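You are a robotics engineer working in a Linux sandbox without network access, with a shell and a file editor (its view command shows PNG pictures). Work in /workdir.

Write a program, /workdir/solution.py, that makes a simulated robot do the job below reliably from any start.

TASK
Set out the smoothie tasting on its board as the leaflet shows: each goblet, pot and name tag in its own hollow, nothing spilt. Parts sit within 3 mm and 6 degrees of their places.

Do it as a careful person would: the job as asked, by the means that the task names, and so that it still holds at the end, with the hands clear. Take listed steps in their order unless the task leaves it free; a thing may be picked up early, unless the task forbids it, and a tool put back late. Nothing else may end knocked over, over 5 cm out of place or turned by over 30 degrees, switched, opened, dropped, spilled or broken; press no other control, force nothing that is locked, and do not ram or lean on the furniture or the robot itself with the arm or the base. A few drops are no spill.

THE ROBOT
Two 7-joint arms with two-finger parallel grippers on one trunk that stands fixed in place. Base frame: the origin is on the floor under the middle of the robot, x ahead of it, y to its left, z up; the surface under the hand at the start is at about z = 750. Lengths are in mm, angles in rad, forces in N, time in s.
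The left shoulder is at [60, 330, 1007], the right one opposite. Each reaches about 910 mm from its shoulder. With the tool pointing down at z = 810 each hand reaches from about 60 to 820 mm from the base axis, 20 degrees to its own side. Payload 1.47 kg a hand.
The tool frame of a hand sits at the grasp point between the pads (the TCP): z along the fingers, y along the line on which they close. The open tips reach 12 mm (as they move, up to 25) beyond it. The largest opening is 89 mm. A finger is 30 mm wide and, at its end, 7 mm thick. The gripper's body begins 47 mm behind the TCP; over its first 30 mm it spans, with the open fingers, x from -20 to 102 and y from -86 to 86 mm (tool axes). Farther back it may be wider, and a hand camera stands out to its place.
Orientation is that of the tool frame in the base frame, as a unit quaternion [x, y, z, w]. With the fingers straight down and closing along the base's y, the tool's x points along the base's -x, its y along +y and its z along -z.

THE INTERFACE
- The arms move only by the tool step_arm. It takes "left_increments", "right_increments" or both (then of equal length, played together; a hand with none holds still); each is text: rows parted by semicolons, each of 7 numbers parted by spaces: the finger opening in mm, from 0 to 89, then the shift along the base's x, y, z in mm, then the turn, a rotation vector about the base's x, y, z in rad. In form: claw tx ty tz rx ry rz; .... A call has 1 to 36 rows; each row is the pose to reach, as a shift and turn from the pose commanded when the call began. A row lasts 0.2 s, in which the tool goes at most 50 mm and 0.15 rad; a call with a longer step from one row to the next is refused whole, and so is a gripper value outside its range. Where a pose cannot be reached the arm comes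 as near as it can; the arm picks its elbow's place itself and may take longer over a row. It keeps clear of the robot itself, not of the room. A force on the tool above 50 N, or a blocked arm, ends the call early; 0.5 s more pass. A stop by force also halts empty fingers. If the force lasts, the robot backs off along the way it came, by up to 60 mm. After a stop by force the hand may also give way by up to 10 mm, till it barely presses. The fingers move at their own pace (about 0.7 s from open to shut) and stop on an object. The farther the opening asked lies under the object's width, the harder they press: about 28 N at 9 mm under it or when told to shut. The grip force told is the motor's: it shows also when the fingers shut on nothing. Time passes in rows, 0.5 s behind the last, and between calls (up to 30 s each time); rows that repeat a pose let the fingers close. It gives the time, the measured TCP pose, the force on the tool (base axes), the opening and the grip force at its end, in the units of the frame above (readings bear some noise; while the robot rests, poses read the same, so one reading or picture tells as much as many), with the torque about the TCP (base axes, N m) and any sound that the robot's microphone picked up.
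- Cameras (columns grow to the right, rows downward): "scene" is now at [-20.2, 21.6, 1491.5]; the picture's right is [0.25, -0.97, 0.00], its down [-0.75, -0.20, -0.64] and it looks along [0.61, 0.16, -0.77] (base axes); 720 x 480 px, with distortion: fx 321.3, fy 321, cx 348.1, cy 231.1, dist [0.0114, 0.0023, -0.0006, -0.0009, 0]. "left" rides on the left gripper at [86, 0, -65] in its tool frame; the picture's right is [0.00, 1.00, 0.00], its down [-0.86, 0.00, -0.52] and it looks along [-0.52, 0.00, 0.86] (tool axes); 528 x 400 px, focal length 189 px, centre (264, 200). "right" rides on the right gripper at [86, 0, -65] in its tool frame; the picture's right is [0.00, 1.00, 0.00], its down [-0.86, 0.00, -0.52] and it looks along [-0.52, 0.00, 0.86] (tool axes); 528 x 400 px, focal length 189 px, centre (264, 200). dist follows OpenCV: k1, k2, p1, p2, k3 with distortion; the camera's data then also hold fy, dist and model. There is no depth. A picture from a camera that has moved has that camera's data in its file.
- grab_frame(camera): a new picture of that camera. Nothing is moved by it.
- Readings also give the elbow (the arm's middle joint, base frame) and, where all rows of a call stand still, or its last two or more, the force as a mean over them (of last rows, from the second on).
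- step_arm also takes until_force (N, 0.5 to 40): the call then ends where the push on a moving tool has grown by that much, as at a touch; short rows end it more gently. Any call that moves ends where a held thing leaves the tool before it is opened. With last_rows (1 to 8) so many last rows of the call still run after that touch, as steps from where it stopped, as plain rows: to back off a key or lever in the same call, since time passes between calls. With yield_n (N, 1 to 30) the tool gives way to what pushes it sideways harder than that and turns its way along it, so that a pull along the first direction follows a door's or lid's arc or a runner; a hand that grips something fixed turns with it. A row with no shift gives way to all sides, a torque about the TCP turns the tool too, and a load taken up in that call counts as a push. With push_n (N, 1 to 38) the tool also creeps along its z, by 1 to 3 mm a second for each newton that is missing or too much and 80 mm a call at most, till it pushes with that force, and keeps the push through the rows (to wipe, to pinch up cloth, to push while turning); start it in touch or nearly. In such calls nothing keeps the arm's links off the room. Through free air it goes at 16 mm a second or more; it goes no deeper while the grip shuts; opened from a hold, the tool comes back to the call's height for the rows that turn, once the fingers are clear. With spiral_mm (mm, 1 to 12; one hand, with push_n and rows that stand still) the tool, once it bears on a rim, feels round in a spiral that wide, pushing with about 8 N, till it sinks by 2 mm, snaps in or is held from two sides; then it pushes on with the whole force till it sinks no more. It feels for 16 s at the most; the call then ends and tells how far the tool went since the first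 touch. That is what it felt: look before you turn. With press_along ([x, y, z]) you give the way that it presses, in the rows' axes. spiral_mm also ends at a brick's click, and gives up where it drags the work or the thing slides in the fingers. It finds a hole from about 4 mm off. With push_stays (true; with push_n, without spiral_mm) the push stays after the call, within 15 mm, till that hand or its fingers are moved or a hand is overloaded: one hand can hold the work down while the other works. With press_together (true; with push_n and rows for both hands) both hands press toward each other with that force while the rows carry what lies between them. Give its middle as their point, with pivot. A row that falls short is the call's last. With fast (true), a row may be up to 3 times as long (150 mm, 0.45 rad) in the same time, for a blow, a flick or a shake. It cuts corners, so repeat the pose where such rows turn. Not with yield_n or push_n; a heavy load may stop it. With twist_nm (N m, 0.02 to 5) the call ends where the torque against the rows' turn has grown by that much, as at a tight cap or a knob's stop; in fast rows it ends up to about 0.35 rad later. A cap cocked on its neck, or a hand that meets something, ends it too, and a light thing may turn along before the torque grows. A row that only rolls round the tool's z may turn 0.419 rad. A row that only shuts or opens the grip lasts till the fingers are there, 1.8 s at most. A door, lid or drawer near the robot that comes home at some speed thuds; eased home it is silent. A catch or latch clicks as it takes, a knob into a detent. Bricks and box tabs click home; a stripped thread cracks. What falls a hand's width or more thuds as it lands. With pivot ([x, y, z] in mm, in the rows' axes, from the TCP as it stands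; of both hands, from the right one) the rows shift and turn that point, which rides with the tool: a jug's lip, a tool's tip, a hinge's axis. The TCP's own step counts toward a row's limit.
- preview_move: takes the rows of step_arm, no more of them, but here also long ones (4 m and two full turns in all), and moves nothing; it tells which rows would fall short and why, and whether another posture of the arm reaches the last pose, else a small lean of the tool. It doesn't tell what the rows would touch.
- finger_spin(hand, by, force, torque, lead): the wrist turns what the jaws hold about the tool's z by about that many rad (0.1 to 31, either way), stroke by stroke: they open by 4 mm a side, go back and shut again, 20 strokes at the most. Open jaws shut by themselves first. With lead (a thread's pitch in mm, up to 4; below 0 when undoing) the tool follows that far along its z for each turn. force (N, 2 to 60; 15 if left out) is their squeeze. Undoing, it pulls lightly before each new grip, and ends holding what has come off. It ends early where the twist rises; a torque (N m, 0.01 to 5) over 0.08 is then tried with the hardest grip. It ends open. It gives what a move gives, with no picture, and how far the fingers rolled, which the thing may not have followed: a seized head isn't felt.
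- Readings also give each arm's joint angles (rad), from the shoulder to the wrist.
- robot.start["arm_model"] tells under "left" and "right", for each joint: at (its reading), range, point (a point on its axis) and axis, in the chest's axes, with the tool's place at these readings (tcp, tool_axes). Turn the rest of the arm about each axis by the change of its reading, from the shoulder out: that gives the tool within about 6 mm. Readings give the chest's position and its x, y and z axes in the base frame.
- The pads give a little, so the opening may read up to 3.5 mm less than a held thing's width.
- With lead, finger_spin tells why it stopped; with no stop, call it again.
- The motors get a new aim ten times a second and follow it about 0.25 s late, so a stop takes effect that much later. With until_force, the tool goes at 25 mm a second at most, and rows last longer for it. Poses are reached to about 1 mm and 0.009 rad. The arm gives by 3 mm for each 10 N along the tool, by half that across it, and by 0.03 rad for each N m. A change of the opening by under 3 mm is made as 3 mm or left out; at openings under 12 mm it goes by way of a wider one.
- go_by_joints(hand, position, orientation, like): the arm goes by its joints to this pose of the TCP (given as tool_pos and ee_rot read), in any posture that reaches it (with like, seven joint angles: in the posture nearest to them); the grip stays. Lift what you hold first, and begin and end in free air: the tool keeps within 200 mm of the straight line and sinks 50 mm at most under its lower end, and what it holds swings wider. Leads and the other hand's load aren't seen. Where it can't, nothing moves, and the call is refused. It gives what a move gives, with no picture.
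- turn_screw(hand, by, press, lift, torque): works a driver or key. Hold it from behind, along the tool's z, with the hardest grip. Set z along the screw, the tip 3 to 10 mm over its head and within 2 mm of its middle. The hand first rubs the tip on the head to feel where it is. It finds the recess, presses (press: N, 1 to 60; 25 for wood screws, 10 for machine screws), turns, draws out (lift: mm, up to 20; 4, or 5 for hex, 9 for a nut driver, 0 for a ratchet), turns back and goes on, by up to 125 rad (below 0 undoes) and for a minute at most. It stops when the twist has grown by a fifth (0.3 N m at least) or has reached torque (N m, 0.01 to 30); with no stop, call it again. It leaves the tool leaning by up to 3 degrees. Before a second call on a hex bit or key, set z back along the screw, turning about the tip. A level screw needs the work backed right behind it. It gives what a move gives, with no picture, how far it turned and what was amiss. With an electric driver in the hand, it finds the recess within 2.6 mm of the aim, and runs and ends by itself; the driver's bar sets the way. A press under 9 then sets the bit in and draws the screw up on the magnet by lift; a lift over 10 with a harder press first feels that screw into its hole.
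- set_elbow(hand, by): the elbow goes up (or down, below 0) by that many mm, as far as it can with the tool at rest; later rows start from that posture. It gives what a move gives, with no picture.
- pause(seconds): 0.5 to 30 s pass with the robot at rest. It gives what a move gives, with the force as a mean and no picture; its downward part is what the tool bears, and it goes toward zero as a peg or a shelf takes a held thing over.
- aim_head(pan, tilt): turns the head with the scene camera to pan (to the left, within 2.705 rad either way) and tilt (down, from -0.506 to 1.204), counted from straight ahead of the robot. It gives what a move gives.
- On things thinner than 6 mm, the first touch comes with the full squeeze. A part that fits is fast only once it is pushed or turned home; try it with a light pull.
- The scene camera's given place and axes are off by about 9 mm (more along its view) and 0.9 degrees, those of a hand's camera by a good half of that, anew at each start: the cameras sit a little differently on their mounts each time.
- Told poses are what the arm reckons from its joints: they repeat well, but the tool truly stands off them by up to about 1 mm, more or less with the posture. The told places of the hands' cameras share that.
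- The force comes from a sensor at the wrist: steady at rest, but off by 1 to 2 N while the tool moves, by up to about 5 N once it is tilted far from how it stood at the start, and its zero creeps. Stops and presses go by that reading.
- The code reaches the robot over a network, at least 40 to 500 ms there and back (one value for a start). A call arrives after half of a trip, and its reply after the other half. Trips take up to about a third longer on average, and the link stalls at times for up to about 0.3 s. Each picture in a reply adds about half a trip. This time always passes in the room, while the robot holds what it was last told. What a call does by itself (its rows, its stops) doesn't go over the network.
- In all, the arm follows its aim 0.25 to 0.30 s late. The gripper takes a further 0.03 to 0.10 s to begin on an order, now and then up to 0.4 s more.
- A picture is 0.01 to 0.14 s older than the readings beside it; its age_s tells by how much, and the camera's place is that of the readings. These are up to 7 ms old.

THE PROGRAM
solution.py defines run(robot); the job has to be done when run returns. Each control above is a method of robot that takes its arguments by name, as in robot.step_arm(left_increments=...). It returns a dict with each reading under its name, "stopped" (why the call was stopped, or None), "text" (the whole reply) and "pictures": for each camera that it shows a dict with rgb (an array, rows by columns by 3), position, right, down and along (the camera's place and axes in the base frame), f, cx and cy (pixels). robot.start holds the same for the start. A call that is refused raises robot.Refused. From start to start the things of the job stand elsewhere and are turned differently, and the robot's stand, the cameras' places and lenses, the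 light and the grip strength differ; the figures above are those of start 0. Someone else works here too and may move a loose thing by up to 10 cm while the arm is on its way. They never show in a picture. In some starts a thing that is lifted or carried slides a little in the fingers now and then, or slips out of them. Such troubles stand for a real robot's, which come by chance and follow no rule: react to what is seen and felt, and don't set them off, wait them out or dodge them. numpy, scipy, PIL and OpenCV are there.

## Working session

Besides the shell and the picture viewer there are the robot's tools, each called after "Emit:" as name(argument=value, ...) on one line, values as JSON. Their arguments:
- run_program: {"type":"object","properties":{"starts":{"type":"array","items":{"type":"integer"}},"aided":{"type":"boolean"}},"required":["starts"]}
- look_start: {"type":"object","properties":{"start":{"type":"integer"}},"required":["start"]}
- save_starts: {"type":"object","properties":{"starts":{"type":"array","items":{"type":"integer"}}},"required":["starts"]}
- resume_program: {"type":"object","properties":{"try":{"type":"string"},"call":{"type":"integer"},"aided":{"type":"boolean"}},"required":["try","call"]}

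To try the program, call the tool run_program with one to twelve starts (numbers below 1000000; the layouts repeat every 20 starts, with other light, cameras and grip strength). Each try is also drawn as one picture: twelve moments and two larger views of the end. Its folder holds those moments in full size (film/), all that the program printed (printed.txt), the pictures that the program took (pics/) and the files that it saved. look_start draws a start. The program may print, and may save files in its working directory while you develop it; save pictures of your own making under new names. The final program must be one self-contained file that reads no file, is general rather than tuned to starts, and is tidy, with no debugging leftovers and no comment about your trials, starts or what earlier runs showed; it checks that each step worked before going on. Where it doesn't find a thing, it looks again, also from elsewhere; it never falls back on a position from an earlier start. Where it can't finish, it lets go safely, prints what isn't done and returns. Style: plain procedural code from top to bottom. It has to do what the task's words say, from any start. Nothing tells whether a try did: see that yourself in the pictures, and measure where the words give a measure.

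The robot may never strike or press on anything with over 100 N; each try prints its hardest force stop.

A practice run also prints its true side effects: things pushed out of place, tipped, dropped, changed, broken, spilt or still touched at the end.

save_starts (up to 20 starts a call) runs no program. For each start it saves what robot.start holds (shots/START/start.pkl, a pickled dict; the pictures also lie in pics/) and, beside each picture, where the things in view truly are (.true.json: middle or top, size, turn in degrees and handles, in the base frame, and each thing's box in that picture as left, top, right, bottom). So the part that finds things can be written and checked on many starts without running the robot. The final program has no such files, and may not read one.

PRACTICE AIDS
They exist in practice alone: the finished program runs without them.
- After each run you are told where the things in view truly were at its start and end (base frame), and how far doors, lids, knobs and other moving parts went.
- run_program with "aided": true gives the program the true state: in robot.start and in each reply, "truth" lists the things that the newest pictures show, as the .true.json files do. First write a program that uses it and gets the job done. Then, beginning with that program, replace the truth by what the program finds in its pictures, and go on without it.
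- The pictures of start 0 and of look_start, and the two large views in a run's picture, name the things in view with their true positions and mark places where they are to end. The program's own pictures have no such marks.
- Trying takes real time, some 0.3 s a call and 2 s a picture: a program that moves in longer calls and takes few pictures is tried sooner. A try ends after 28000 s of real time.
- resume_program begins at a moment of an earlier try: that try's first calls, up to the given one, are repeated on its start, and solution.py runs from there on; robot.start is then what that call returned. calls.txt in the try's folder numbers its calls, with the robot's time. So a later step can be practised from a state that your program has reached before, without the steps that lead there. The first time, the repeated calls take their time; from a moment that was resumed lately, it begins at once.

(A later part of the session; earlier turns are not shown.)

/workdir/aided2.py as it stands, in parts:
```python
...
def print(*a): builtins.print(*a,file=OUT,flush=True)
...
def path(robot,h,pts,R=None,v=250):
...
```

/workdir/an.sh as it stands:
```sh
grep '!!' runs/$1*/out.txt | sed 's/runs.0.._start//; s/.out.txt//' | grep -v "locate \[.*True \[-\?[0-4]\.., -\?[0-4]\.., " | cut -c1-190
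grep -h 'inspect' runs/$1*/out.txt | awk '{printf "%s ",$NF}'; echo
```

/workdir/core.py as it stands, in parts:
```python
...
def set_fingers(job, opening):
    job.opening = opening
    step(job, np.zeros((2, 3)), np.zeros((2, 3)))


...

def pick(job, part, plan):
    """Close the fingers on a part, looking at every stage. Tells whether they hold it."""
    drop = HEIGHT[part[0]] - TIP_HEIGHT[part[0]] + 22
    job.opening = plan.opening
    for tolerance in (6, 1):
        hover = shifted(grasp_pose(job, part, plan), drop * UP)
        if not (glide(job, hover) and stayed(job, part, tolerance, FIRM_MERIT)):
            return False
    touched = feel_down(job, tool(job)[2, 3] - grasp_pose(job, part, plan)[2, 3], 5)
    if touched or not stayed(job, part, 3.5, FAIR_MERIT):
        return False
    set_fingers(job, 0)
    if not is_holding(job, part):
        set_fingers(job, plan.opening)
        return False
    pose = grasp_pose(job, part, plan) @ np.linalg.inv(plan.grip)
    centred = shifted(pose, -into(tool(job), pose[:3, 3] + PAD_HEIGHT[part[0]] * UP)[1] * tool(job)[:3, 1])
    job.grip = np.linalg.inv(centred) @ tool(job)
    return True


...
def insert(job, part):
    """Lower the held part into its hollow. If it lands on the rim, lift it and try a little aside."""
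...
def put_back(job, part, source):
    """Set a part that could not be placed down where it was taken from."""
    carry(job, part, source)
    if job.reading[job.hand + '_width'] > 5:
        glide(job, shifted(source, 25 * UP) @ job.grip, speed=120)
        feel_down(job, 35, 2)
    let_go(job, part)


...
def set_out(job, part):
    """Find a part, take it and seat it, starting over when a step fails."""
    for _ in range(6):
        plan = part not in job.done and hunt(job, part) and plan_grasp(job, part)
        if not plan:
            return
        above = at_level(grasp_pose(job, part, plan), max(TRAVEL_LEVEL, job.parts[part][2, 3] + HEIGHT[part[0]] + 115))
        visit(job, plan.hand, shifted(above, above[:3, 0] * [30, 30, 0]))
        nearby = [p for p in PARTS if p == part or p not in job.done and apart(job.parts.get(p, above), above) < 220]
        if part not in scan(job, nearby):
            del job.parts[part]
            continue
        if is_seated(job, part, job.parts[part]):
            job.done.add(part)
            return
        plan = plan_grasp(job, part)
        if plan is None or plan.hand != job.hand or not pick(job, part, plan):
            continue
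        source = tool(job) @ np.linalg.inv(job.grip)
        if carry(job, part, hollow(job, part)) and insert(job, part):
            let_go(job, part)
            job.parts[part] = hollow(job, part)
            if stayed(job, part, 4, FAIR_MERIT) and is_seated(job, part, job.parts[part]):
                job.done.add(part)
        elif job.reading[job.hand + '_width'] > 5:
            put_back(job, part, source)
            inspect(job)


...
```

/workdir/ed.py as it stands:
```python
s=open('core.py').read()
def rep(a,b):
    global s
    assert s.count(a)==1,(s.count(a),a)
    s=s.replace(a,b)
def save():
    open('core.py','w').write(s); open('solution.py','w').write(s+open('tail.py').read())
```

Emit:
run_program(starts=[160,161,162,163,164,166,168,170,171,173,175,177], aided=true)

```text
start 160: the program ran to its end; ended at 403 s after 305 calls; force stops 0; side effects: none; picture: runs/015_start160/film.png
truly, at the start (base frame, mm): tasting board middle [496.0, 219.0, 761.0], turned -90.0 degrees; red-stemmed goblet middle [664.0, 544.0, 806.0], turned -90.0 degrees; date pot middle [574.0, -109.0, 769.0], turned -90.0 degrees; date name tag middle [670.0, -16.0, 776.0], turned -90.0 degrees; blue-stemmed goblet middle [549.0, 454.0, 806.0], turned -90.0 degrees; sesame pot middle [702.0, -109.0, 769.0], turned -90.0 degrees; sesame name tag middle [508.0, -16.0, 776.0], turned -90.0 degrees; green-stemmed goblet middle [664.0, 454.0, 806.0], turned -90.0 degrees; mango pot middle [510.0, -109.0, 769.0], turned -90.0 degrees; mango name tag middle [616.0, -16.0, 776.0], turned -90.0 degrees; yellow-stemmed goblet middle [549.0, 544.0, 806.0], turned -90.0 degrees; berry pot middle [638.0, -109.0, 769.0], turned -90.0 degrees; berry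 name tag middle [562.0, -16.0, 776.0], turned -90.0 degrees; garnish tray middle [606.0, -61.0, 757.0], turned -90.0 degrees
truly, at the end (base frame, mm): tasting board middle [496.0, 219.0, 761.0], turned -90.0 degrees; red-stemmed goblet middle [545.0, 324.0, 815.0], turned -98.0 degrees; date pot middle [480.0, 324.0, 778.0], turned -90.0 degrees; date name tag middle [431.0, 324.0, 785.0], turned -90.0 degrees; blue-stemmed goblet middle [547.0, 254.0, 815.0], turned -83.0 degrees; sesame pot middle [479.0, 253.0, 778.0], turned -90.0 degrees; sesame name tag middle [431.0, 254.0, 785.0], turned -90.0 degrees; green-stemmed goblet middle [546.0, 184.0, 815.0], turned -87.0 degrees; mango pot middle [481.0, 184.0, 778.0], turned -90.0 degrees; mango name tag middle [432.0, 184.0, 785.0], turned -90.0 degrees; yellow-stemmed goblet middle [547.0, 113.0, 815.0], turned -90.0 degrees; berry pot middle [481.0, 114.0, 778.0], turned -90.0 degrees; berry name tag middle [432.0, 114.0, 785.0], turned -90.0 degrees; goblet tray middle [606.0, 499.0, 756.0], turned -90.0 degrees
The tasting is set out.

start 161: the program ran to its end; ended at 456 s after 300 calls; force stops 0; side effects: none; picture: runs/015_start161/film.png
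truly, at the start (base frame, mm): tasting board middle [388.0, 17.0, 761.0], turned -88.0 degrees; red-stemmed goblet middle [564.0, 344.0, 806.0], turned -90.0 degrees; date pot middle [474.0, -309.0, 769.0], turned -90.0 degrees; date name tag middle [570.0, -216.0, 776.0], turned -90.0 degrees; blue-stemmed goblet middle [449.0, 254.0, 806.0], turned -90.0 degrees; sesame pot middle [602.0, -309.0, 769.0], turned -90.0 degrees; sesame name tag middle [408.0, -216.0, 776.0], turned -90.0 degrees; green-stemmed goblet middle [564.0, 254.0, 806.0], turned -90.0 degrees; mango pot middle [410.0, -309.0, 769.0], turned -90.0 degrees; mango name tag middle [516.0, -216.0, 776.0], turned -90.0 degrees; yellow-stemmed goblet middle [449.0, 344.0, 806.0], turned -90.0 degrees; berry pot middle [538.0, -309.0, 769.0], turned -90.0 degrees; berry name tag middle [462.0, -216.0, 776.0], turned -90.0 degrees; smoothie tasting leaflet middle [756.0, 19.0, 883.0], turned -90.0 degrees; garnish tray middle [506.0, -261.0, 757.0], turned -90.0 degrees; goblet tray middle [506.0, 299.0, 756.0], turned -90.0 degrees
truly, at the end (base frame, mm): tasting board middle [388.0, 17.0, 761.0], turned -88.0 degrees; red-stemmed goblet middle [434.0, 124.0, 815.0], turned -88.0 degrees; date pot middle [368.0, 121.0, 778.0], turned -93.0 degrees; date name tag middle [320.0, 120.0, 785.0], turned -88.0 degrees; blue-stemmed goblet middle [437.0, 54.0, 815.0], turned -88.0 degrees; sesame pot middle [371.0, 51.0, 778.0], turned -82.0 degrees; sesame name tag middle [323.0, 50.0, 785.0], turned -88.0 degrees; green-stemmed goblet middle [440.0, -16.0, 815.0], turned -88.0 degrees; mango pot middle [374.0, -18.0, 778.0], turned -88.0 degrees; mango name tag middle [325.0, -20.0, 785.0],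 turned -87.0 degrees; yellow-stemmed goblet middle [442.0, -85.0, 815.0], turned -88.0 degrees; berry pot middle [377.0, -88.0, 778.0], turned -88.0 degrees; berry name tag middle [329.0, -90.0, 785.0], turned -88.0 degrees; goblet tray middle [506.0, 299.0, 756.0], turned -90.0 degrees; garnish tray middle [506.0, -261.0, 757.0], turned -90.0 degrees
The tasting is set out.

start 162: the program ran to its end; ended at 503 s after 291 calls; force stops 0; side effects: none; picture: runs/015_start162/film.png
truly, at the start (base frame, mm): tasting board middle [396.0, 119.0, 761.0], turned -90.0 degrees; red-stemmed goblet middle [564.0, 444.0, 806.0], turned -90.0 degrees; date pot middle [474.0, -209.0, 769.0], turned -90.0 degrees; date name tag middle [570.0, -116.0, 776.0], turned -90.0 degrees; blue-stemmed goblet middle [449.0, 354.0, 806.0], turned -90.0 degrees; sesame pot middle [602.0, -209.0, 769.0], turned -90.0 degrees; sesame name tag middle [408.0, -116.0, 776.0], turned -90.0 degrees; green-stemmed goblet middle [564.0, 354.0, 806.0], turned -90.0 degrees; mango pot middle [410.0, -209.0, 769.0], turned -90.0 degrees; mango name tag middle [516.0, -116.0, 776.0], turned -90.0 degrees; yellow-stemmed goblet middle [449.0, 444.0, 806.0], turned -90.0 degrees; berry pot middle [538.0, -209.0, 769.0], turned -90.0 degrees; berry name tag middle [462.0, -116.0, 776.0], turned -90.0 degrees; garnish tray middle [506.0, -161.0, 757.0], turned -90.0 degrees
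truly, at the end (base frame, mm): tasting board middle [396.0, 119.0, 761.0], turned -90.0 degrees; red-stemmed goblet middle [446.0, 224.0, 815.0], turned -90.0 degrees; date pot middle [380.0, 223.0, 778.0], turned -90.0 degrees; date name tag middle [332.0, 224.0, 785.0], turned -90.0 degrees; blue-stemmed goblet middle [446.0, 154.0, 815.0], turned -90.0 degrees; sesame pot middle [379.0, 154.0, 778.0], turned -90.0 degrees; sesame name tag middle [331.0, 154.0, 785.0], turned -90.0 degrees; green-stemmed goblet middle [447.0, 84.0, 815.0], turned -89.0 degrees; mango pot middle [380.0, 84.0, 778.0], turned -90.0 degrees; mango name tag middle [332.0, 84.0, 785.0], turned -90.0 degrees; yellow-stemmed goblet middle [446.0, 14.0, 815.0], turned -89.0 degrees; berry pot middle [381.0, 15.0, 778.0], turned -90.0 degrees; berry name tag middle [331.0, 14.0, 785.0], turned -90.0 degrees; goblet tray middle [506.0, 399.0, 756.0], turned -90.0 degrees; garnish tray middle [506.0, -161.0, 757.0], turned -90.0 degrees
The tasting is set out.

start 163: the program ran to its end; ended at 415 s after 306 calls; force stops 0; side effects: none; picture: runs/015_start163/film.png
truly, at the start (base frame, mm): tasting board middle [496.0, 69.0, 761.0], turned -90.0 degrees; red-stemmed goblet middle [664.0, 394.0, 806.0], turned -90.0 degrees; date pot middle [574.0, -259.0, 769.0], turned -90.0 degrees; date name tag middle [670.0, -166.0, 776.0], turned -90.0 degrees; blue-stemmed goblet middle [549.0, 304.0, 806.0], turned -90.0 degrees; sesame pot middle [702.0, -259.0, 769.0], turned -90.0 degrees; sesame name tag middle [508.0, -166.0, 776.0], turned -90.0 degrees; green-stemmed goblet middle [664.0, 304.0, 806.0], turned -90.0 degrees; mango pot middle [510.0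, -259.0, 769.0], turned -90.0 degrees; mango name tag middle [616.0, -166.0, 776.0], turned -90.0 degrees; yellow-stemmed goblet middle [549.0, 394.0, 806.0], turned -90.0 degrees; berry pot middle [638.0, -259.0, 769.0], turned -90.0 degrees; berry name tag middle [562.0, -166.0, 776.0], turned -90.0 degrees; garnish tray middle [606.0, -211.0, 757.0], turned -90.0 degrees; goblet tray middle [606.0, 349.0, 756.0], turned -90.0 degrees
truly, at the end (base frame, mm): tasting board middle [496.0, 69.0, 761.0], turned -90.0 degrees; red-stemmed goblet middle [547.0, 173.0, 815.0], turned -90.0 degrees; date pot middle [480.0, 174.0, 778.0], turned -90.0 degrees; date name tag middle [432.0, 174.0, 785.0], turned -90.0 degrees; blue-stemmed goblet middle [546.0, 103.0, 815.0], turned -90.0 degrees; sesame pot middle [479.0, 104.0, 778.0], turned -90.0 degrees; sesame name tag middle [432.0, 104.0, 785.0], turned -91.0 degrees; green-stemmed goblet middle [546.0, 34.0, 815.0], turned -90.0 degrees; mango pot middle [481.0, 35.0, 778.0], turned -90.0 degrees; mango name tag middle [432.0, 35.0, 785.0], turned -90.0 degrees; yellow-stemmed goblet middle [546.0, -36.0, 815.0], turned -90.0 degrees; berry pot middle [481.0, -35.0, 778.0], turned -90.0 degrees; berry name tag middle [432.0, -36.0, 785.0], turned -90.0 degrees; goblet tray middle [606.0, 349.0, 756.0], turned -90.0 degrees
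The tasting is set out.

start 164: the program ran to its end; ended at 392 s after 299 calls; force stops 0; side effects: none; picture: runs/015_start164/film.png
truly, at the start (base frame, mm): tasting board middle [496.0, 19.0, 761.0], turned -90.0 degrees; red-stemmed goblet middle [664.0, 344.0, 806.0], turned -90.0 degrees; date pot middle [574.0, -309.0, 769.0], turned -90.0 degrees; date name tag middle [670.0, -216.0, 776.0], turned -90.0 degrees; blue-stemmed goblet middle [549.0, 254.0, 806.0], turned -90.0 degrees; sesame pot middle [702.0, -309.0, 769.0], turned -90.0 degrees; sesame name tag middle [508.0, -216.0, 776.0], turned -90.0 degrees; green-stemmed goblet middle [664.0, 254.0, 806.0], turned -90.0 degrees; mango pot middle [510.0, -309.0, 769.0], turned -90.0 degrees; mango name tag middle [616.0, -216.0, 776.0], turned -90.0 degrees; yellow-stemmed goblet middle [549.0, 344.0, 806.0], turned -90.0 degrees; berry pot middle [638.0, -309.0, 769.0], turned -90.0 degrees; berry name tag middle [562.0, -216.0, 776.0], turned -90.0 degrees; goblet tray middle [606.0, 299.0, 756.0], turned -90.0 degrees; smoothie tasting leaflet middle [856.0, 19.0, 883.0], turned -90.0 degrees; garnish tray middle [606.0, -261.0, 757.0], turned -90.0 degrees
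truly, at the end (base frame, mm): tasting board middle [496.0, 19.0, 761.0], turned -90.0 degrees; red-stemmed goblet middle [547.0, 124.0, 815.0], turned -89.0 degrees; date pot middle [480.0, 124.0, 778.0], turned -90.0 degrees; date name tag middle [432.0, 124.0, 785.0], turned -90.0 degrees; blue-stemmed goblet middle [546.0, 53.0, 815.0], turned -90.0 degrees; sesame pot middle [479.0, 54.0, 778.0], turned -89.0 degrees; sesame name tag middle [432.0, 54.0, 785.0], turned -90.0 degrees; green-stemmed goblet middle [546.0, -16.0, 815.0], turned -90.0 degrees; mango pot middle [481.0, -15.0, 778.0], turned -90.0 degrees; mango name tag middle [433.0, -16.0, 785.0], turned -90.0 degrees; yellow-stemmed goblet middle [545.0, -86.0, 815.0], turned -90.0 degrees; berry pot middle [480.0, -87.0, 778.0], turned -90.0 degrees; berry name tag middle [432.0, -86.0, 785.0], turned -90.0 degrees; goblet tray middle [606.0, 299.0, 756.0], turned -90.0 degrees; garnish tray middle [606.0, -261.0, 757.0], turned -90.0 degrees
The tasting is set out.

start 166: the program ran to its end; ended at 422 s after 299 calls; force stops 0; side effects: none; picture: runs/015_start166/film.png
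truly, at the start (base frame, mm): tasting board middle [546.0, 169.0, 761.0], turned -90.0 degrees; red-stemmed goblet middle [714.0, 494.0, 806.0], turned -90.0 degrees; date pot middle [624.0, -159.0, 769.0], turned -90.0 degrees; date name tag middle [720.0, -66.0, 776.0], turned -90.0 degrees; blue-stemmed goblet middle [599.0, 404.0, 806.0], turned -90.0 degrees; sesame pot middle [752.0, -159.0, 769.0], turned -90.0 degrees; sesame name tag middle [558.0, -66.0, 776.0], turned -90.0 degrees; green-stemmed goblet middle [714.0, 404.0, 806.0], turned -90.0 degrees; mango pot middle [560.0, -159.0, 769.0], turned -90.0 degrees; mango name tag middle [666.0, -66.0, 776.0], turned -90.0 degrees; yellow-stemmed goblet middle [599.0, 494.0, 806.0], turned -90.0 degrees; berry pot middle [688.0, -159.0, 769.0], turned -90.0 degrees; berry name tag middle [612.0, -66.0, 776.0], turned -90.0 degrees; garnish tray middle [656.0, -111.0, 757.0], turned -90.0 degrees
truly, at the end (base frame, mm): tasting board middle [546.0, 169.0, 761.0], turned -90.0 degrees; red-stemmed goblet middle [596.0, 274.0, 815.0], turned -89.0 degrees; date pot middle [529.0, 274.0, 778.0], turned -90.0 degrees; date name tag middle [482.0, 274.0, 785.0], turned -90.0 degrees; blue-stemmed goblet middle [596.0, 203.0, 815.0], turned -90.0 degrees; sesame pot middle [531.0, 204.0, 778.0], turned -90.0 degrees; sesame name tag middle [482.0, 204.0, 785.0], turned -90.0 degrees; green-stemmed goblet middle [596.0, 134.0, 815.0], turned -90.0 degrees; mango pot middle [530.0, 134.0, 778.0], turned -84.0 degrees; mango name tag middle [482.0, 135.0, 785.0], turned -90.0 degrees; yellow-stemmed goblet middle [595.0, 64.0, 815.0], turned -90.0 degrees; berry pot middle [530.0, 65.0, 778.0], turned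 -82.0 degrees; berry name tag middle [482.0, 65.0, 785.0], turned -90.0 degrees; goblet tray middle [656.0, 449.0, 756.0], turned -90.0 degrees
The tasting is set out.

start 168: the program ran to its end; ended at 412 s after 291 calls; force stops 0; side effects: none; picture: runs/015_start168/film.png
truly, at the start (base frame, mm): tasting board middle [546.0, 69.0, 761.0], turned -90.0 degrees; red-stemmed goblet middle [714.0, 394.0, 806.0], turned -90.0 degrees; date pot middle [624.0, -259.0, 769.0], turned -90.0 degrees; date name tag middle [720.0, -166.0, 776.0], turned -90.0 degrees; blue-stemmed goblet middle [599.0, 304.0, 806.0], turned -90.0 degrees; sesame pot middle [752.0, -259.0, 769.0], turned -90.0 degrees; sesame name tag middle [558.0, -166.0, 776.0], turned -90.0 degrees; green-stemmed goblet middle [714.0, 304.0, 806.0], turned -90.0 degrees; mango pot middle [560.0, -259.0, 769.0], turned -90.0 degrees; mango name tag middle [666.0, -166.0, 776.0], turned -90.0 degrees; yellow-stemmed goblet middle [599.0, 394.0, 806.0], turned -90.0 degrees; berry pot middle [688.0, -259.0, 769.0], turned -90.0 degrees; berry name tag middle [612.0, -166.0, 776.0], turned -90.0 degrees; garnish tray middle [656.0, -211.0, 757.0], turned -90.0 degrees
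truly, at the end (base frame, mm): tasting board middle [546.0, 69.0, 761.0], turned -90.0 degrees; red-stemmed goblet middle [596.0, 174.0, 815.0], turned -90.0 degrees; date pot middle [530.0, 173.0, 778.0], turned -91.0 degrees; date name tag middle [482.0, 174.0, 785.0], turned -90.0 degrees; blue-stemmed goblet middle [596.0, 103.0, 815.0], turned -90.0 degrees; sesame pot middle [530.0, 104.0, 778.0], turned -90.0 degrees; sesame name tag middle [482.0, 103.0, 785.0], turned -90.0 degrees; green-stemmed goblet middle [596.0, 33.0, 815.0], turned -90.0 degrees; mango pot middle [530.0, 34.0, 778.0], turned -90.0 degrees; mango name tag middle [482.0, 35.0, 785.0], turned -90.0 degrees; yellow-stemmed goblet middle [596.0, -37.0, 815.0], turned -90.0 degrees; berry pot middle [530.0, -36.0, 778.0], turned -90.0 degrees; berry name tag middle [481.0, -36.0, 785.0], turned -90.0 degrees; goblet tray middle [656.0, 349.0, 756.0], turned -90.0 degrees
The tasting is set out.

start 170: the program ran to its end; ended at 391 s after 303 calls; force stops 0; side effects: none; picture: runs/015_start170/film.png
truly, at the start (base frame, mm): tasting board middle [446.0, 69.0, 761.0], turned -90.0 degrees; red-stemmed goblet middle [614.0, 394.0, 806.0], turned -90.0 degrees; date pot middle [524.0, -259.0, 769.0], turned -90.0 degrees; date name tag middle [620.0, -166.0, 776.0], turned -90.0 degrees; blue-stemmed goblet middle [499.0, 304.0, 806.0], turned -90.0 degrees; sesame pot middle [652.0, -259.0, 769.0], turned -90.0 degrees; sesame name tag middle [458.0, -166.0, 776.0], turned -90.0 degrees; green-stemmed goblet middle [614.0, 304.0, 806.0], turned -90.0 degrees; mango pot middle [460.0, -259.0, 769.0], turned -90.0 degrees; mango name tag middle [566.0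, -166.0, 776.0], turned -90.0 degrees; yellow-stemmed goblet middle [499.0, 394.0, 806.0], turned -90.0 degrees; berry pot middle [588.0, -259.0, 769.0], turned -90.0 degrees; berry name tag middle [512.0, -166.0, 776.0], turned -90.0 degrees; garnish tray middle [556.0, -211.0, 757.0], turned -90.0 degrees; smoothie tasting leaflet middle [806.0, 69.0, 883.0], turned -90.0 degrees; goblet tray middle [556.0, 349.0, 756.0], turned -90.0 degrees
truly, at the end (base frame, mm): tasting board middle [446.0, 69.0, 761.0], turned -90.0 degrees; red-stemmed goblet middle [497.0, 174.0, 815.0], turned -90.0 degrees; date pot middle [430.0, 174.0, 778.0], turned -90.0 degrees; date name tag middle [382.0, 174.0, 785.0], turned -90.0 degrees; blue-stemmed goblet middle [496.0, 104.0, 815.0], turned -90.0 degrees; sesame pot middle [430.0, 104.0, 778.0], turned -90.0 degrees; sesame name tag middle [382.0, 105.0, 785.0], turned -89.0 degrees; green-stemmed goblet middle [496.0, 33.0, 815.0], turned -90.0 degrees; mango pot middle [431.0, 34.0, 778.0], turned -90.0 degrees; mango name tag middle [382.0, 34.0, 785.0], turned -90.0 degrees; yellow-stemmed goblet middle [496.0, -36.0, 815.0], turned -90.0 degrees; berry pot middle [431.0, -36.0, 778.0], turned -90.0 degrees; berry name tag middle [382.0, -36.0, 785.0], turned -90.0 degrees; goblet tray middle [556.0, 349.0, 756.0], turned -90.0 degrees; garnish tray middle [556.0, -211.0, 757.0], turned -90.0 degrees
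The tasting is set out.

start 171: the program ran to its end; ended at 522 s after 383 calls; force stops 0; side effects: none; picture: runs/015_start171/film.png
truly, at the start (base frame, mm): tasting board middle [446.0, 169.0, 761.0], turned -90.0 degrees; red-stemmed goblet middle [614.0, 494.0, 806.0], turned -90.0 degrees; date pot middle [524.0, -159.0, 769.0], turned -90.0 degrees; date name tag middle [620.0, -66.0, 776.0], turned -90.0 degrees; blue-stemmed goblet middle [499.0, 404.0, 806.0], turned -90.0 degrees; sesame pot middle [652.0, -159.0, 769.0], turned -90.0 degrees; sesame name tag middle [458.0, -66.0, 776.0], turned -90.0 degrees; green-stemmed goblet middle [614.0, 404.0, 806.0], turned -90.0 degrees; mango pot middle [460.0, -159.0, 769.0], turned -90.0 degrees; mango name tag middle [566.0, -66.0, 776.0], turned -90.0 degrees; yellow-stemmed goblet middle [499.0, 494.0, 806.0], turned -90.0 degrees; berry pot middle [588.0, -159.0, 769.0], turned -90.0 degrees; berry name tag middle [512.0, -66.0, 776.0], turned -90.0 degrees; garnish tray middle [556.0, -111.0, 757.0], turned -90.0 degrees; goblet tray middle [556.0, 449.0, 756.0], turned -90.0 degrees; smoothie tasting leaflet middle [806.0, 169.0, 883.0], turned -90.0 degrees
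truly, at the end (base frame, mm): tasting board middle [446.0, 169.0, 761.0], turned -90.0 degrees; red-stemmed goblet middle [587.0, 482.0, 779.0], turned -91.0 degrees; date pot middle [430.0, 273.0, 778.0], turned -90.0 degrees; date name tag middle [382.0, 274.0, 785.0], turned -90.0 degrees; blue-stemmed goblet middle [496.0, 203.0, 815.0], turned -90.0 degrees; sesame pot middle [430.0, 204.0, 778.0], turned -89.0 degrees; sesame name tag middle [382.0, 204.0, 785.0], turned -90.0 degrees; green-stemmed goblet middle [496.0, 134.0, 815.0], turned -90.0 degrees; mango pot middle [431.0, 134.0, 778.0], turned -84.0 degrees; mango name tag middle [382.0, 134.0, 785.0], turned -90.0 degrees; yellow-stemmed goblet middle [496.0, 64.0, 815.0], turned -90.0 degrees; berry pot middle [430.0, 64.0, 778.0], turned -90.0 degrees; berry name tag middle [382.0, 64.0, 785.0], turned -90.0 degrees; goblet tray middle [556.0, 449.0, 756.0], turned -90.0 degrees
Not done: the red goblet.

start 173: the program ran to its end; ended at 380 s after 305 calls; force stops 0; side effects: none; picture: runs/015_start173/film.png
truly, at the start (base frame, mm): tasting board middle [396.0, 19.0, 761.0], turned -90.0 degrees; red-stemmed goblet middle [564.0, 344.0, 806.0], turned -90.0 degrees; date pot middle [474.0, -309.0, 769.0], turned -90.0 degrees; date name tag middle [570.0, -216.0, 776.0], turned -90.0 degrees; blue-stemmed goblet middle [449.0, 254.0, 806.0], turned -90.0 degrees; sesame pot middle [602.0, -309.0, 769.0], turned -90.0 degrees; sesame name tag middle [408.0, -216.0, 776.0], turned -90.0 degrees; green-stemmed goblet middle [564.0, 254.0, 806.0], turned -90.0 degrees; mango pot middle [410.0, -309.0, 769.0], turned -90.0 degrees; mango name tag middle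 [516.0, -216.0, 776.0], turned -90.0 degrees; yellow-stemmed goblet middle [449.0, 344.0, 806.0], turned -90.0 degrees; berry pot middle [538.0, -309.0, 769.0], turned -90.0 degrees; berry name tag middle [462.0, -216.0, 776.0], turned -90.0 degrees; garnish tray middle [506.0, -261.0, 757.0], turned -90.0 degrees; smoothie tasting leaflet middle [756.0, 19.0, 883.0], turned -90.0 degrees; goblet tray middle [506.0, 299.0, 756.0], turned -90.0 degrees
truly, at the end (base frame, mm): tasting board middle [396.0, 19.0, 761.0], turned -90.0 degrees; red-stemmed goblet middle [447.0, 124.0, 815.0], turned -90.0 degrees; date pot middle [380.0, 124.0, 778.0], turned -90.0 degrees; date name tag middle [332.0, 124.0, 785.0], turned -90.0 degrees; blue-stemmed goblet middle [446.0, 54.0, 815.0], turned -90.0 degrees; sesame pot middle [380.0, 54.0, 778.0], turned -89.0 degrees; sesame name tag middle [332.0, 54.0, 785.0], turned -90.0 degrees; green-stemmed goblet middle [446.0, -16.0, 815.0], turned -90.0 degrees; mango pot middle [380.0, -16.0, 778.0], turned -90.0 degrees; mango name tag middle [331.0, -16.0, 785.0], turned -90.0 degrees; yellow-stemmed goblet middle [446.0, -86.0, 815.0], turned -90.0 degrees; berry pot middle [380.0, -86.0, 778.0], turned -90.0 degrees; berry name tag middle [331.0, -86.0, 785.0], turned -90.0 degrees; goblet tray middle [506.0, 299.0, 756.0], turned -90.0 degrees; garnish tray middle [506.0, -261.0, 757.0], turned -90.0 degrees
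The tasting is set out.

start 175: the program ran to its end; ended at 379 s after 299 calls; force stops 0; side effects: none; picture: runs/015_start175/film.png
truly, at the start (base frame, mm): tasting board middle [384.0, 167.0, 761.0], turned -89.0 degrees; red-stemmed goblet middle [564.0, 494.0, 806.0], turned -90.0 degrees; date pot middle [474.0, -159.0, 769.0], turned -90.0 degrees; date name tag middle [570.0, -66.0, 776.0], turned -90.0 degrees; blue-stemmed goblet middle [449.0, 404.0, 806.0], turned -90.0 degrees; sesame pot middle [602.0, -159.0, 769.0], turned -90.0 degrees; sesame name tag middle [408.0, -66.0, 776.0], turned -90.0 degrees; green-stemmed goblet middle [564.0, 404.0, 806.0], turned -90.0 degrees; mango pot middle [410.0, -159.0, 769.0], turned -90.0 degrees; mango name tag middle [516.0, -66.0, 776.0], turned -90.0 degrees; yellow-stemmed goblet middle [449.0, 494.0, 806.0], turned -90.0 degrees; berry pot middle [538.0, -159.0, 769.0], turned -90.0 degrees; berry name tag middle [462.0, -66.0, 776.0], turned -90.0 degrees; garnish tray middle [506.0, -111.0, 757.0], turned -90.0 degrees
truly, at the end (base frame, mm): tasting board middle [384.0, 167.0, 761.0], turned -89.0 degrees; red-stemmed goblet middle [433.0, 272.0, 815.0], turned -89.0 degrees; date pot middle [366.0, 272.0, 778.0], turned -89.0 degrees; date name tag middle [318.0, 271.0, 785.0], turned -90.0 degrees; blue-stemmed goblet middle [432.0, 202.0, 815.0], turned -90.0 degrees; sesame pot middle [367.0, 202.0, 778.0], turned -89.0 degrees; sesame name tag middle [319.0, 202.0, 785.0], turned -89.0 degrees; green-stemmed goblet middle [434.0, 132.0, 815.0], turned -90.0 degrees; mango pot middle [368.0, 132.0, 778.0], turned -96.0 degrees; mango name tag middle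 [320.0, 132.0, 785.0], turned -90.0 degrees; yellow-stemmed goblet middle [435.0, 62.0, 815.0], turned -89.0 degrees; berry pot middle [369.0, 62.0, 778.0], turned -90.0 degrees; berry name tag middle [320.0, 62.0, 785.0], turned -89.0 degrees; goblet tray middle [506.0, 449.0, 756.0], turned -90.0 degrees
The tasting is set out.

start 177: the program ran to its end; ended at 409 s after 306 calls; force stops 0; side effects: none; picture: runs/015_start177/film.png
truly, at the start (base frame, mm): tasting board middle [496.0, 69.0, 761.0], turned -90.0 degrees; red-stemmed goblet middle [664.0, 394.0, 806.0], turned -90.0 degrees; date pot middle [574.0, -259.0, 769.0], turned -90.0 degrees; date name tag middle [670.0, -166.0, 776.0], turned -90.0 degrees; blue-stemmed goblet middle [549.0, 304.0, 806.0], turned -90.0 degrees; sesame pot middle [702.0, -259.0, 769.0], turned -90.0 degrees; sesame name tag middle [508.0, -166.0, 776.0], turned -90.0 degrees; green-stemmed goblet middle [664.0, 304.0, 806.0], turned -90.0 degrees; mango pot middle [510.0, -259.0, 769.0], turned -90.0 degrees; mango name tag middle [616.0, -166.0, 776.0], turned -90.0 degrees; yellow-stemmed goblet middle [549.0, 394.0, 806.0], turned -90.0 degrees; berry pot middle [638.0, -259.0, 769.0], turned -90.0 degrees; berry name tag middle [562.0, -166.0, 776.0], turned -90.0 degrees; garnish tray middle [606.0, -211.0, 757.0], turned -90.0 degrees; goblet tray middle [606.0, 349.0, 756.0], turned -90.0 degrees; smoothie tasting leaflet middle [856.0, 69.0, 883.0], turned -90.0 degrees
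truly, at the end (base frame, mm): tasting board middle [496.0, 69.0, 761.0], turned -90.0 degrees; red-stemmed goblet middle [547.0, 174.0, 815.0], turned -90.0 degrees; date pot middle [480.0, 174.0, 778.0], turned -90.0 degrees; date name tag middle [432.0, 174.0, 785.0], turned -90.0 degrees; blue-stemmed goblet middle [546.0, 104.0, 815.0], turned -90.0 degrees; sesame pot middle [480.0, 104.0, 778.0], turned -90.0 degrees; sesame name tag middle [432.0, 105.0, 785.0], turned -90.0 degrees; green-stemmed goblet middle [546.0, 34.0, 815.0], turned -90.0 degrees; mango pot middle [480.0, 34.0, 778.0], turned -90.0 degrees; mango name tag middle [432.0, 35.0, 785.0], turned -90.0 degrees; yellow-stemmed goblet middle [546.0, -36.0, 815.0], turned -91.0 degrees; berry pot middle [480.0, -36.0, 778.0], turned -90.0 degrees; berry name tag middle [432.0, -36.0, 785.0], turned -90.0 degrees; goblet tray middle [606.0, 349.0, 756.0], turned -90.0 degrees
The tasting is set out.
```

```bash
cd /workdir; sh an.sh 015; head -40 runs/015_start171/out.txt; grep -h 'cal ' runs/014_start141/out.txt runs/015_start161/out.txt runs/013_start135/out.txt runs/015_start175/out.txt; sed -n 15,45p runs/015_start171/calls.txt | cut -c1-200
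```

```text
160:76 t106 !! STOP ['set_out', 'carry'] stopped in row 6 (left hand): the held thing left the tool; the commanded pose is now the measured one
160:76 t106 !! failed carry 0.0
161:219 t341 !! touch True above home 8.3 [1.0, -0.2, 0.3]
163:64 t95 !! touch True above home 7.7 [-0.7, 0.4, -1.2]
171:34 t57 !! STOP ['set_out', 'carry'] stopped in row 6 (left hand): the held thing left the tool; the commanded pose is now the measured one
171:34 t57 !! failed carry 17.9
171:34 t57 !! failed carry 17.9
171:38 t66 !! put back
171:42 t71 !! inspect [('goblet', 'red'), ('goblet', 'blue'), ('goblet', 'green'), ('goblet', 'yellow'), ('pot', 'red'), ('pot', 'blue'), ('pot', 'green'), ('pot', 'yellow'), ('tag', 'red'),
171:44 t74 !! locate ['scan'] ('goblet', 'red') False None [0.35]
171:46 t78 !! locate ['survey', 'scan'] ('goblet', 'red') False None [0.53]
171:48 t80 !! locate ['survey', 'scan'] ('goblet', 'red') False None [0.49]
171:51 t86 !! locate ['survey', 'scan'] ('goblet', 'red') False None [0.66]
171:53 t88 !! locate ['survey', 'scan'] ('goblet', 'red') False None [0.34]
171:55 t91 !! locate ['survey', 'scan'] ('goblet', 'red') False None [0.59]
171:57 t94 !! locate ['survey', 'scan'] ('goblet', 'red') False None [0.31]
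171:59 t97 !! locate ['survey', 'scan'] ('goblet', 'red') False None [0.48]
171:61 t99 !! locate ['survey', 'scan'] ('goblet', 'red') False None [0.24]
171:64 t103 !! locate ['survey', 'scan'] ('goblet', 'red') False None [0.25]
171:66 t106 !! locate ['survey', 'scan'] ('goblet', 'red') False None [0.05]
171:68 t108 !! locate ['survey', 'scan'] ('goblet', 'red') False None [0.35]
171:70 t110 !! locate ['survey', 'scan'] ('goblet', 'red') False None [0.6]
171:70 t110 == !! FAILED ('goblet', 'red') [91.0, 208.0, -22.0] (87, -91.0)
171:145 t208 !! locate ['survey', 'scan'] ('goblet', 'red') False None [0.61]
171:147 t210 !! locate ['survey', 'scan'] ('goblet', 'red') False None [0.47]
171:150 t215 !! locate ['survey', 'scan'] ('goblet', 'red') False None [0.62]
171:152 t217 !! locate ['survey', 'scan'] ('goblet', 'red') False None [0.34]
171:154 t220 !! locate ['survey', 'scan'] ('goblet', 'red') False None [0.6]
171:156 t223 !! locate ['survey', 'scan'] ('goblet', 'red') False None [0.36]
171:158 t226 !! locate ['survey', 'scan'] ('goblet', 'red') False None [0.48]
171:160 t228 !! locate ['survey', 'scan'] ('goblet', 'red') False None [0.26]
171:163 t232 !! locate ['survey', 'scan'] ('goblet', 'red') False None [0.44]
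171:165 t234 !! locate ['survey', 'scan'] ('goblet', 'red') False None [0.37]
171:167 t237 !! locate ['survey', 'scan'] ('goblet', 'red') False None [0.35]
171:169 t240 !! locate ['survey', 'scan'] ('goblet', 'red') False None [0.58]
171:169 t240 == !! FAILED ('goblet', 'red') [91.0, 208.0, -22.0] (87, -91.0)
171:195 t278 !! MOVED sesame pot [652.0, -159.0, 769.0] -> [653.0, -129.0, 769.0] -90.0 0 ['set_out', 'pick']
171:196 t278 !! failed pick 62.1
171:355 t486 !! inspect [('goblet', 'red')] 1.4
171:357 t488 !! locate ['survey', 'scan'] ('goblet', 'red') False None [0.31]
171:359 t490 !! locate ['survey', 'scan'] ('goblet', 'red') False None [0.0]
171:363 t495 !! locate ['survey', 'scan'] ('goblet', 'red') False None [0.73]
171:365 t497 !! locate ['survey', 'scan'] ('goblet', 'red') False None [0.48]
171:367 t499 !! locate ['survey', 'scan'] ('goblet', 'red') False None [0.62]
171:369 t502 !! locate ['survey', 'scan'] ('goblet', 'red') False None [0.65]
171:371 t504 !! locate ['survey', 'scan'] ('goblet', 'red') False None [0.35]
171:373 t507 !! locate ['survey', 'scan'] ('goblet', 'red') False None [0.61]
171:376 t513 !! locate ['survey', 'scan'] ('goblet', 'red') False None [0.41]
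171:378 t515 !! locate ['survey', 'scan'] ('goblet', 'red') False None [0.65]
171:380 t518 !! locate ['survey', 'scan'] ('goblet', 'red') False None [0.3]
171:382 t520 !! locate ['survey', 'scan'] ('goblet', 'red') False None [0.0]
171:382 t520 == !! FAILED ('goblet', 'red') [91.0, 208.0, -22.0] (87, -91.0)
177:248 t335 !! touch True above home 7.9 [0.1, -0.2, 0.8]
3.6 1.2 1.8 2.0 1.4 2.7 1.7 1.8 0.0 1.4 1.2 1.3 1.2 
10 t18    cal right [0.7, -4.2, 2.3, 0.1, 0.4, 0.2] [446.4, 169.1, 772.4]
13 t22    survey ('right',) 8
21 t36    cal left [1.1, -1.1, -8.1, 0.3, -0.7, 0.3] [445.7, 169.6, 773.8]
24 t42    survey ('left',) 12
24 t42    plan ('left', 0, 0, 71)
26 t45    locate ['scan'] ('goblet', 'red') True [-0.8, 1.1, 0.6] [1.43]
26 t45    plan ('left', 0, 0, 71)
28 t47    locate ['pick', 'stayed'] ('goblet', 'red') True [-1.0, 0.6, 0.8] [1.55]
30 t49    locate ['pick', 'stayed'] ('goblet', 'red') True [-1.0, 0.6, 0.8] [1.49]
32 t53    locate ['pick', 'stayed'] ('goblet', 'red') True [-0.9, 0.3, 1.5] [0.99]
34 t57 !! STOP ['set_out', 'carry'] stopped in row 6 (left hand): the held thing left the tool; the commanded pose is now the measured one
34 t57 !! failed carry 17.9
34 t57 !! failed carry 17.9
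38 t66 !! put back
42 t71 !! inspect [('goblet', 'red'), ('goblet', 'blue'), ('goblet', 'green'), ('goblet', 'yellow'), ('pot', 'red'), ('pot', 'blue'), ('pot', 'green'), ('pot', 'yellow'), ('tag', 'red'), ('tag', 'blue'), ('tag', 'green'), ('tag', 'yellow')] 0.0
42 t71    plan ('left', 0, 0, 71)
44 t74 !! locate ['scan'] ('goblet', 'red') False None [0.35]
46 t78 !! locate ['survey', 'scan'] ('goblet', 'red') False None [0.53]
46 t78    survey ('left', 20, 270) 11
48 t80 !! locate ['survey', 'scan'] ('goblet', 'red') False None [0.49]
48 t80    survey ('left', 120, 330) 11
51 t86 !! locate ['survey', 'scan'] ('goblet', 'red') False None [0.66]
51 t86    survey ('right', 20, 270) 11
53 t88 !! locate ['survey', 'scan'] ('goblet', 'red') False None [0.34]
53 t88    survey ('right', 120, 330) 11
55 t91 !! locate ['survey', 'scan'] ('goblet', 'red') False None [0.59]
55 t91    survey ('right', -90, 270) 11
57 t94 !! locate ['survey', 'scan'] ('goblet', 'red') False None [0.31]
57 t94    survey ('right', 0, 0) 11
59 t97 !! locate ['survey', 'scan'] ('goblet', 'red') False None [0.48]
59 t97    survey ('right', 60, 150) 11
61 t99 !! locate ['survey', 'scan'] ('goblet', 'red') False None [0.24]
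61 t99    survey ('right', 20, 450) 11
64 t103 !! locate ['survey', 'scan'] ('goblet', 'red') False None [0.25]
64 t103    survey ('left', -90, 270) 11
66 t106 !! locate ['survey', 'scan'] ('goblet', 'red') False None [0.05]
66 t106    survey ('left', 0, 0) 11
68 t108 !! locate ['survey', 'scan'] ('goblet', 'red') False None [0.35]
68 t108    survey ('left', 60, 150) 11
70 t110 !! locate ['survey', 'scan'] ('goblet', 'red') False None [0.6]
10 t17    cal right [-0.4, 0.6, 4.0, -0.3, 0.6, 0.2] [387.5, 17.5, 773.4]
21 t38    cal left [3.9, 4.1, 8.8, -0.1, -0.2, 0.0] [388.2, 17.6, 773.1]
10 t18    cal right [-3.1, 1.3, 6.5, -0.3, 0.1, -0.0] [388.4, 17.4, 772.9]
21 t40    cal left [-4.7, 3.2, 1.7, 0.1, 0.3, 0.5] [388.1, 16.8, 773.5]
10 t16    cal right [-0.2, 1.4, 5.7, -0.5, 1.0, -0.1] [381.7, 167.2, 773.6]
21 t34    cal left [-7.4, 7.4, -9.4, 0.3, -0.5, 0.5] [383.1, 166.9, 774.0]
10 t16    cal right [-2.5, 3.2, 2.5, -0.2, 0.1, -0.1] [383.8, 167.2, 772.9]
21 t35    cal left [2.4, -0.6, -1.9, 0.0, -0.1, 0.2] [383.6, 166.5, 773.3]
15 28.5 s go_by_joints
16 29.7 s step_arm
17 29.9 s grab_frame
18 34.5 s step_arm
19 34.6 s grab_frame
20 36.4 s step_arm
21 36.6 s grab_frame
22 39.3 s step_arm
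23 41.8 s go_by_joints
24 42.0 s grab_frame
25 44.6 s go_by_joints
26 44.7 s grab_frame
27 46.6 s step_arm
28 46.9 s grab_frame
29 48.9 s step_arm
30 49.1 s grab_frame
31 53.1 s step_arm
32 53.2 s grab_frame
33 54.9 s step_arm
34 56.7 s step_arm
35 59.0 s step_arm
36 63.3 s step_arm
37 64.8 s step_arm
38 66.3 s step_arm
39 67.6 s step_arm
40 69.7 s go_by_joints
41 71.2 s step_arm
42 71.3 s grab_frame
43 74.2 s go_by_joints
44 74.4 s grab_frame
45 77.5 s go_by_joints
```

View /workdir/runs/015_start171/film.png

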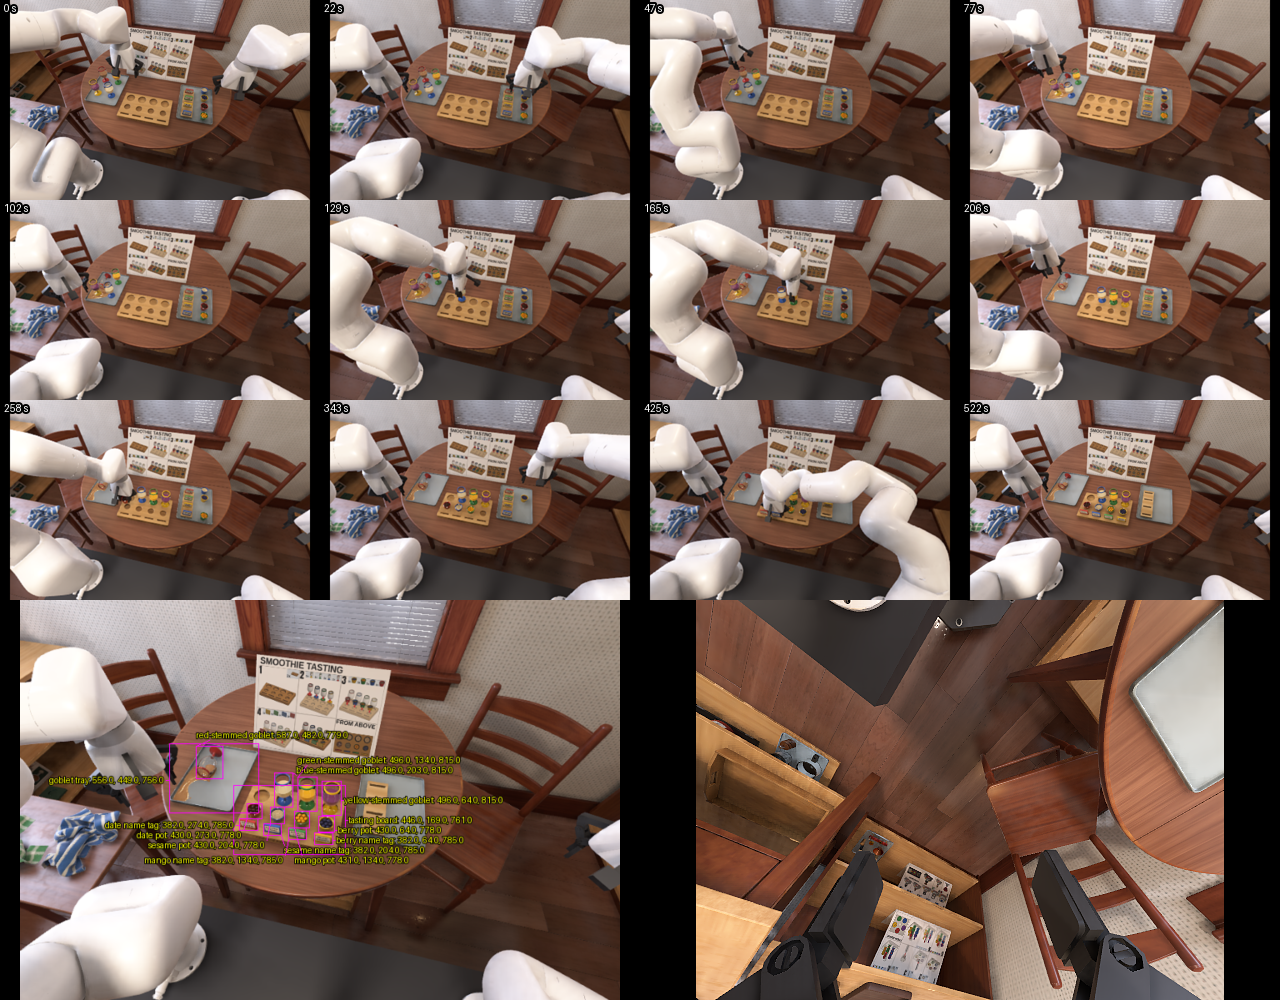

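```bash
cd /workdir; grep -A2 'left the tool' runs/0*/out.txt | cut -c1-170 | grep -v '^--' | head -70; grep -c . runs/*/out.txt | wc -l
```

```text
runs/013_start123/out.txt:34 t60 !! STOP ['set_out', 'carry'] stopped in row 5 (left hand): the held thing left the tool; the commanded pose is now the measured one
runs/013_start123/out.txt-34 t60 !! failed carry 0.0
runs/013_start123/out.txt-34 t60    plan ('left', 0, 0, 71)
runs/014_start149/out.txt:59 t84 !! STOP ['set_out', 'carry'] stopped in row 5 (left hand): the held thing left the tool; the commanded pose is now the measured one
runs/014_start149/out.txt-59 t84 !! failed carry 40.0
runs/014_start149/out.txt-60 t85 !! failed carry 0.0
runs/015_start160/out.txt:76 t106 !! STOP ['set_out', 'carry'] stopped in row 6 (left hand): the held thing left the tool; the commanded pose is now the measured one
runs/015_start160/out.txt-76 t106 !! failed carry 0.0
runs/015_start160/out.txt-76 t106    plan ('left', 0, 0, 71)
runs/015_start171/out.txt:34 t57 !! STOP ['set_out', 'carry'] stopped in row 6 (left hand): the held thing left the tool; the commanded pose is now the measured one
runs/015_start171/out.txt-34 t57 !! failed carry 17.9
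runs/015_start171/out.txt-34 t57 !! failed carry 17.9
60
```

```bash
cd /workdir; cat > /tmp/e.py <<'E'
import sys; sys.path.insert(0,'/workdir')
from ed import *
rep('''def pick(job, part, plan):''','''def is_empty(job):
    """Let the fingers finish closing. Tells whether they met nothing."""
    set_fingers(job, 0)
    return job.reading[job.hand + '_width'] < 5


def pick(job, part, plan):''')
rep('''    if job.reading[job.hand + '_width'] > 5:
        glide''','''    if not is_empty(job):
        glide''')
rep('''        elif job.reading[job.hand + '_width'] > 5:
''','''        elif not is_empty(job):
''')
save()
E
python3 /tmp/e.py; cp solution.py sol_keep.py; cat > solution.py <<'E'
def run(robot):
    print(robot.start['text'][:900])
    for t in robot.start.get('truth', []): print(t['name'], t['centre'], t['tilt'])
    r = robot.pause(seconds=2)
    print(r['left_width'], r['left_tool_pos'])
    r = robot.grab_frame(camera='left')
    for t in r.get('truth', []): print(t['name'], t['centre'], t['tilt'])
E
```

```text
(no output)
```

Emit:
resume_program(try="015_start171", call=34, aided=true)

```text
start 171: the program ran to its end; ended at 60 s after 2 calls; force stops 0; side effects: none; picture: runs/016_start171/film.png
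truly, at the start (base frame, mm): tasting board middle [446.0, 169.0, 761.0], turned -90.0 degrees; red-stemmed goblet middle [614.0, 494.0, 806.0], turned -90.0 degrees; date pot middle [524.0, -159.0, 769.0], turned -90.0 degrees; date name tag middle [620.0, -66.0, 776.0], turned -90.0 degrees; blue-stemmed goblet middle [499.0, 404.0, 806.0], turned -90.0 degrees; sesame pot middle [652.0, -159.0, 769.0], turned -90.0 degrees; sesame name tag middle [458.0, -66.0, 776.0], turned -90.0 degrees; green-stemmed goblet middle [614.0, 404.0, 806.0], turned -90.0 degrees; mango pot middle [460.0, -159.0, 769.0], turned -90.0 degrees; mango name tag middle [566.0, -66.0, 776.0], turned -90.0 degrees; yellow-stemmed goblet middle [499.0, 494.0, 806.0], turned -90.0 degrees; berry pot middle [588.0, -159.0, 769.0], turned -90.0 degrees; berry name tag middle [512.0, -66.0, 776.0], turned -90.0 degrees; garnish tray middle [556.0, -111.0, 757.0], turned -90.0 degrees; goblet tray middle [556.0, 449.0, 756.0], turned -90.0 degrees; smoothie tasting leaflet middle [806.0, 169.0, 883.0], turned -90.0 degrees
truly, at the end (base frame, mm): tasting board middle [446.0, 169.0, 761.0], turned -90.0 degrees; red-stemmed goblet middle [583.0, 495.0, 779.0], turned -90.0 degrees; date pot middle [524.0, -159.0, 769.0], turned -90.0 degrees; date name tag middle [620.0, -66.0, 776.0], turned -90.0 degrees; blue-stemmed goblet middle [499.0, 404.0, 806.0], turned -90.0 degrees; sesame pot middle [652.0, -159.0, 769.0], turned -90.0 degrees; sesame name tag middle [458.0, -66.0, 776.0], turned -90.0 degrees; green-stemmed goblet middle [614.0, 404.0, 806.0], turned -90.0 degrees; mango pot middle [460.0, -159.0, 769.0], turned -90.0 degrees; mango name tag middle [566.0, -66.0, 776.0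], turned -90.0 degrees; yellow-stemmed goblet middle [499.0, 494.0, 806.0], turned -90.0 degrees; berry pot middle [588.0, -159.0, 769.0], turned -90.0 degrees; berry name tag middle [512.0, -66.0, 776.0], turned -90.0 degrees; goblet tray middle [556.0, 449.0, 756.0], turned -90.0 degrees; smoothie tasting leaflet middle [806.0, 169.0, 883.0], turned -90.0 degrees
clock: 56.7
left_tool_pos: [613.3, 495.4, 961.1]
left_ee_rot: [-0.706, 0.708, -0.001, 0.002]
left_force: [0.2, 0.2, 0.3]
left_torque: [-0.03, 0.02, 0.0]
left_width: 17.9
left_grip_force: 2.9
left_joint angles: [-0.279, 0.365, -0.012, 1.585, 0.005, 1.187, -1.866]
left_elbow: [206.8, 373.1, 1261.9]
right_tool_pos: [300.0, -430.1, 999.6]
right_ee_rot: [0.423, 0.906, 0.001, 0.001]
right_force: [0.2, -0.3, -0.1]
right_torque: [0.04, 0.03, 0.02]
right_width: 88.8
right_grip_force: 0.1
right_joint angles: [-0.344, -0.773, -0.04, 2.587, -0.028, 1.328, -2.635]
right_elbow: [-98.0, -276.0, 1253.2]
left joints allow a turn about the tool's z of: [1.222, -5.411]
chest position: [0.1, 0.1, 1007.1]
chest axes: [[1.0, 0.0, 0.0], [0.0, 1.0, 0.0], [0.0, 0.0, 1.0]]
head pan, tilt: [0.213, 0.908]
stopped in row 6 (left hand): the held thing left the tool; the commanded pose is now the measured one
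tasting board [446.0, 169.0, 761.0] 0
red-stemmed goblet [607.0, 495.0, 810.0] 32
date pot [524.0, -159.0, 769.0] 0
date name tag [620.0, -66.0, 776.0] 0
blue-stemmed goblet [499.0, 404.0, 806.0] 0
sesame pot [652.0, -159.0, 769.0] 0
sesame name tag [458.0, -66.0, 776.0] 0
green-stemmed goblet [614.0, 404.0, 806.0] 0
mango pot [460.0, -159.0, 769.0] 0
mango name tag [566.0, -66.0, 776.0] 0
yellow-stemmed goblet [499.0, 494.0, 806.0] 0
berry pot [588.0, -159.0, 769.0] 0
berry name tag [512.0, -66.0, 776.0] 0
goblet tray [556.0, 449.0, 756.0] 0
smoothie tasting leaflet [806.0, 169.0, 883.0] 0
0.0 [613.4, 495.5, 960.8]
tasting board [446.0, 169.0, 761.0] 0
red-stemmed goblet [583.0, 495.0, 779.0] 87
date pot [524.0, -159.0, 769.0] 0
date name tag [620.0, -66.0, 776.0] 0
blue-stemmed goblet [499.0, 404.0, 806.0] 0
sesame pot [652.0, -159.0, 769.0] 0
sesame name tag [458.0, -66.0, 776.0] 0
green-stemmed goblet [614.0, 404.0, 806.0] 0
mango pot [460.0, -159.0, 769.0] 0
mango name tag [566.0, -66.0, 776.0] 0
yellow-stemmed goblet [499.0, 494.0, 806.0] 0
berry pot [588.0, -159.0, 769.0] 0
berry name tag [512.0, -66.0, 776.0] 0
goblet tray [556.0, 449.0, 756.0] 0
smoothie tasting leaflet [806.0, 169.0, 883.0] 0
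```

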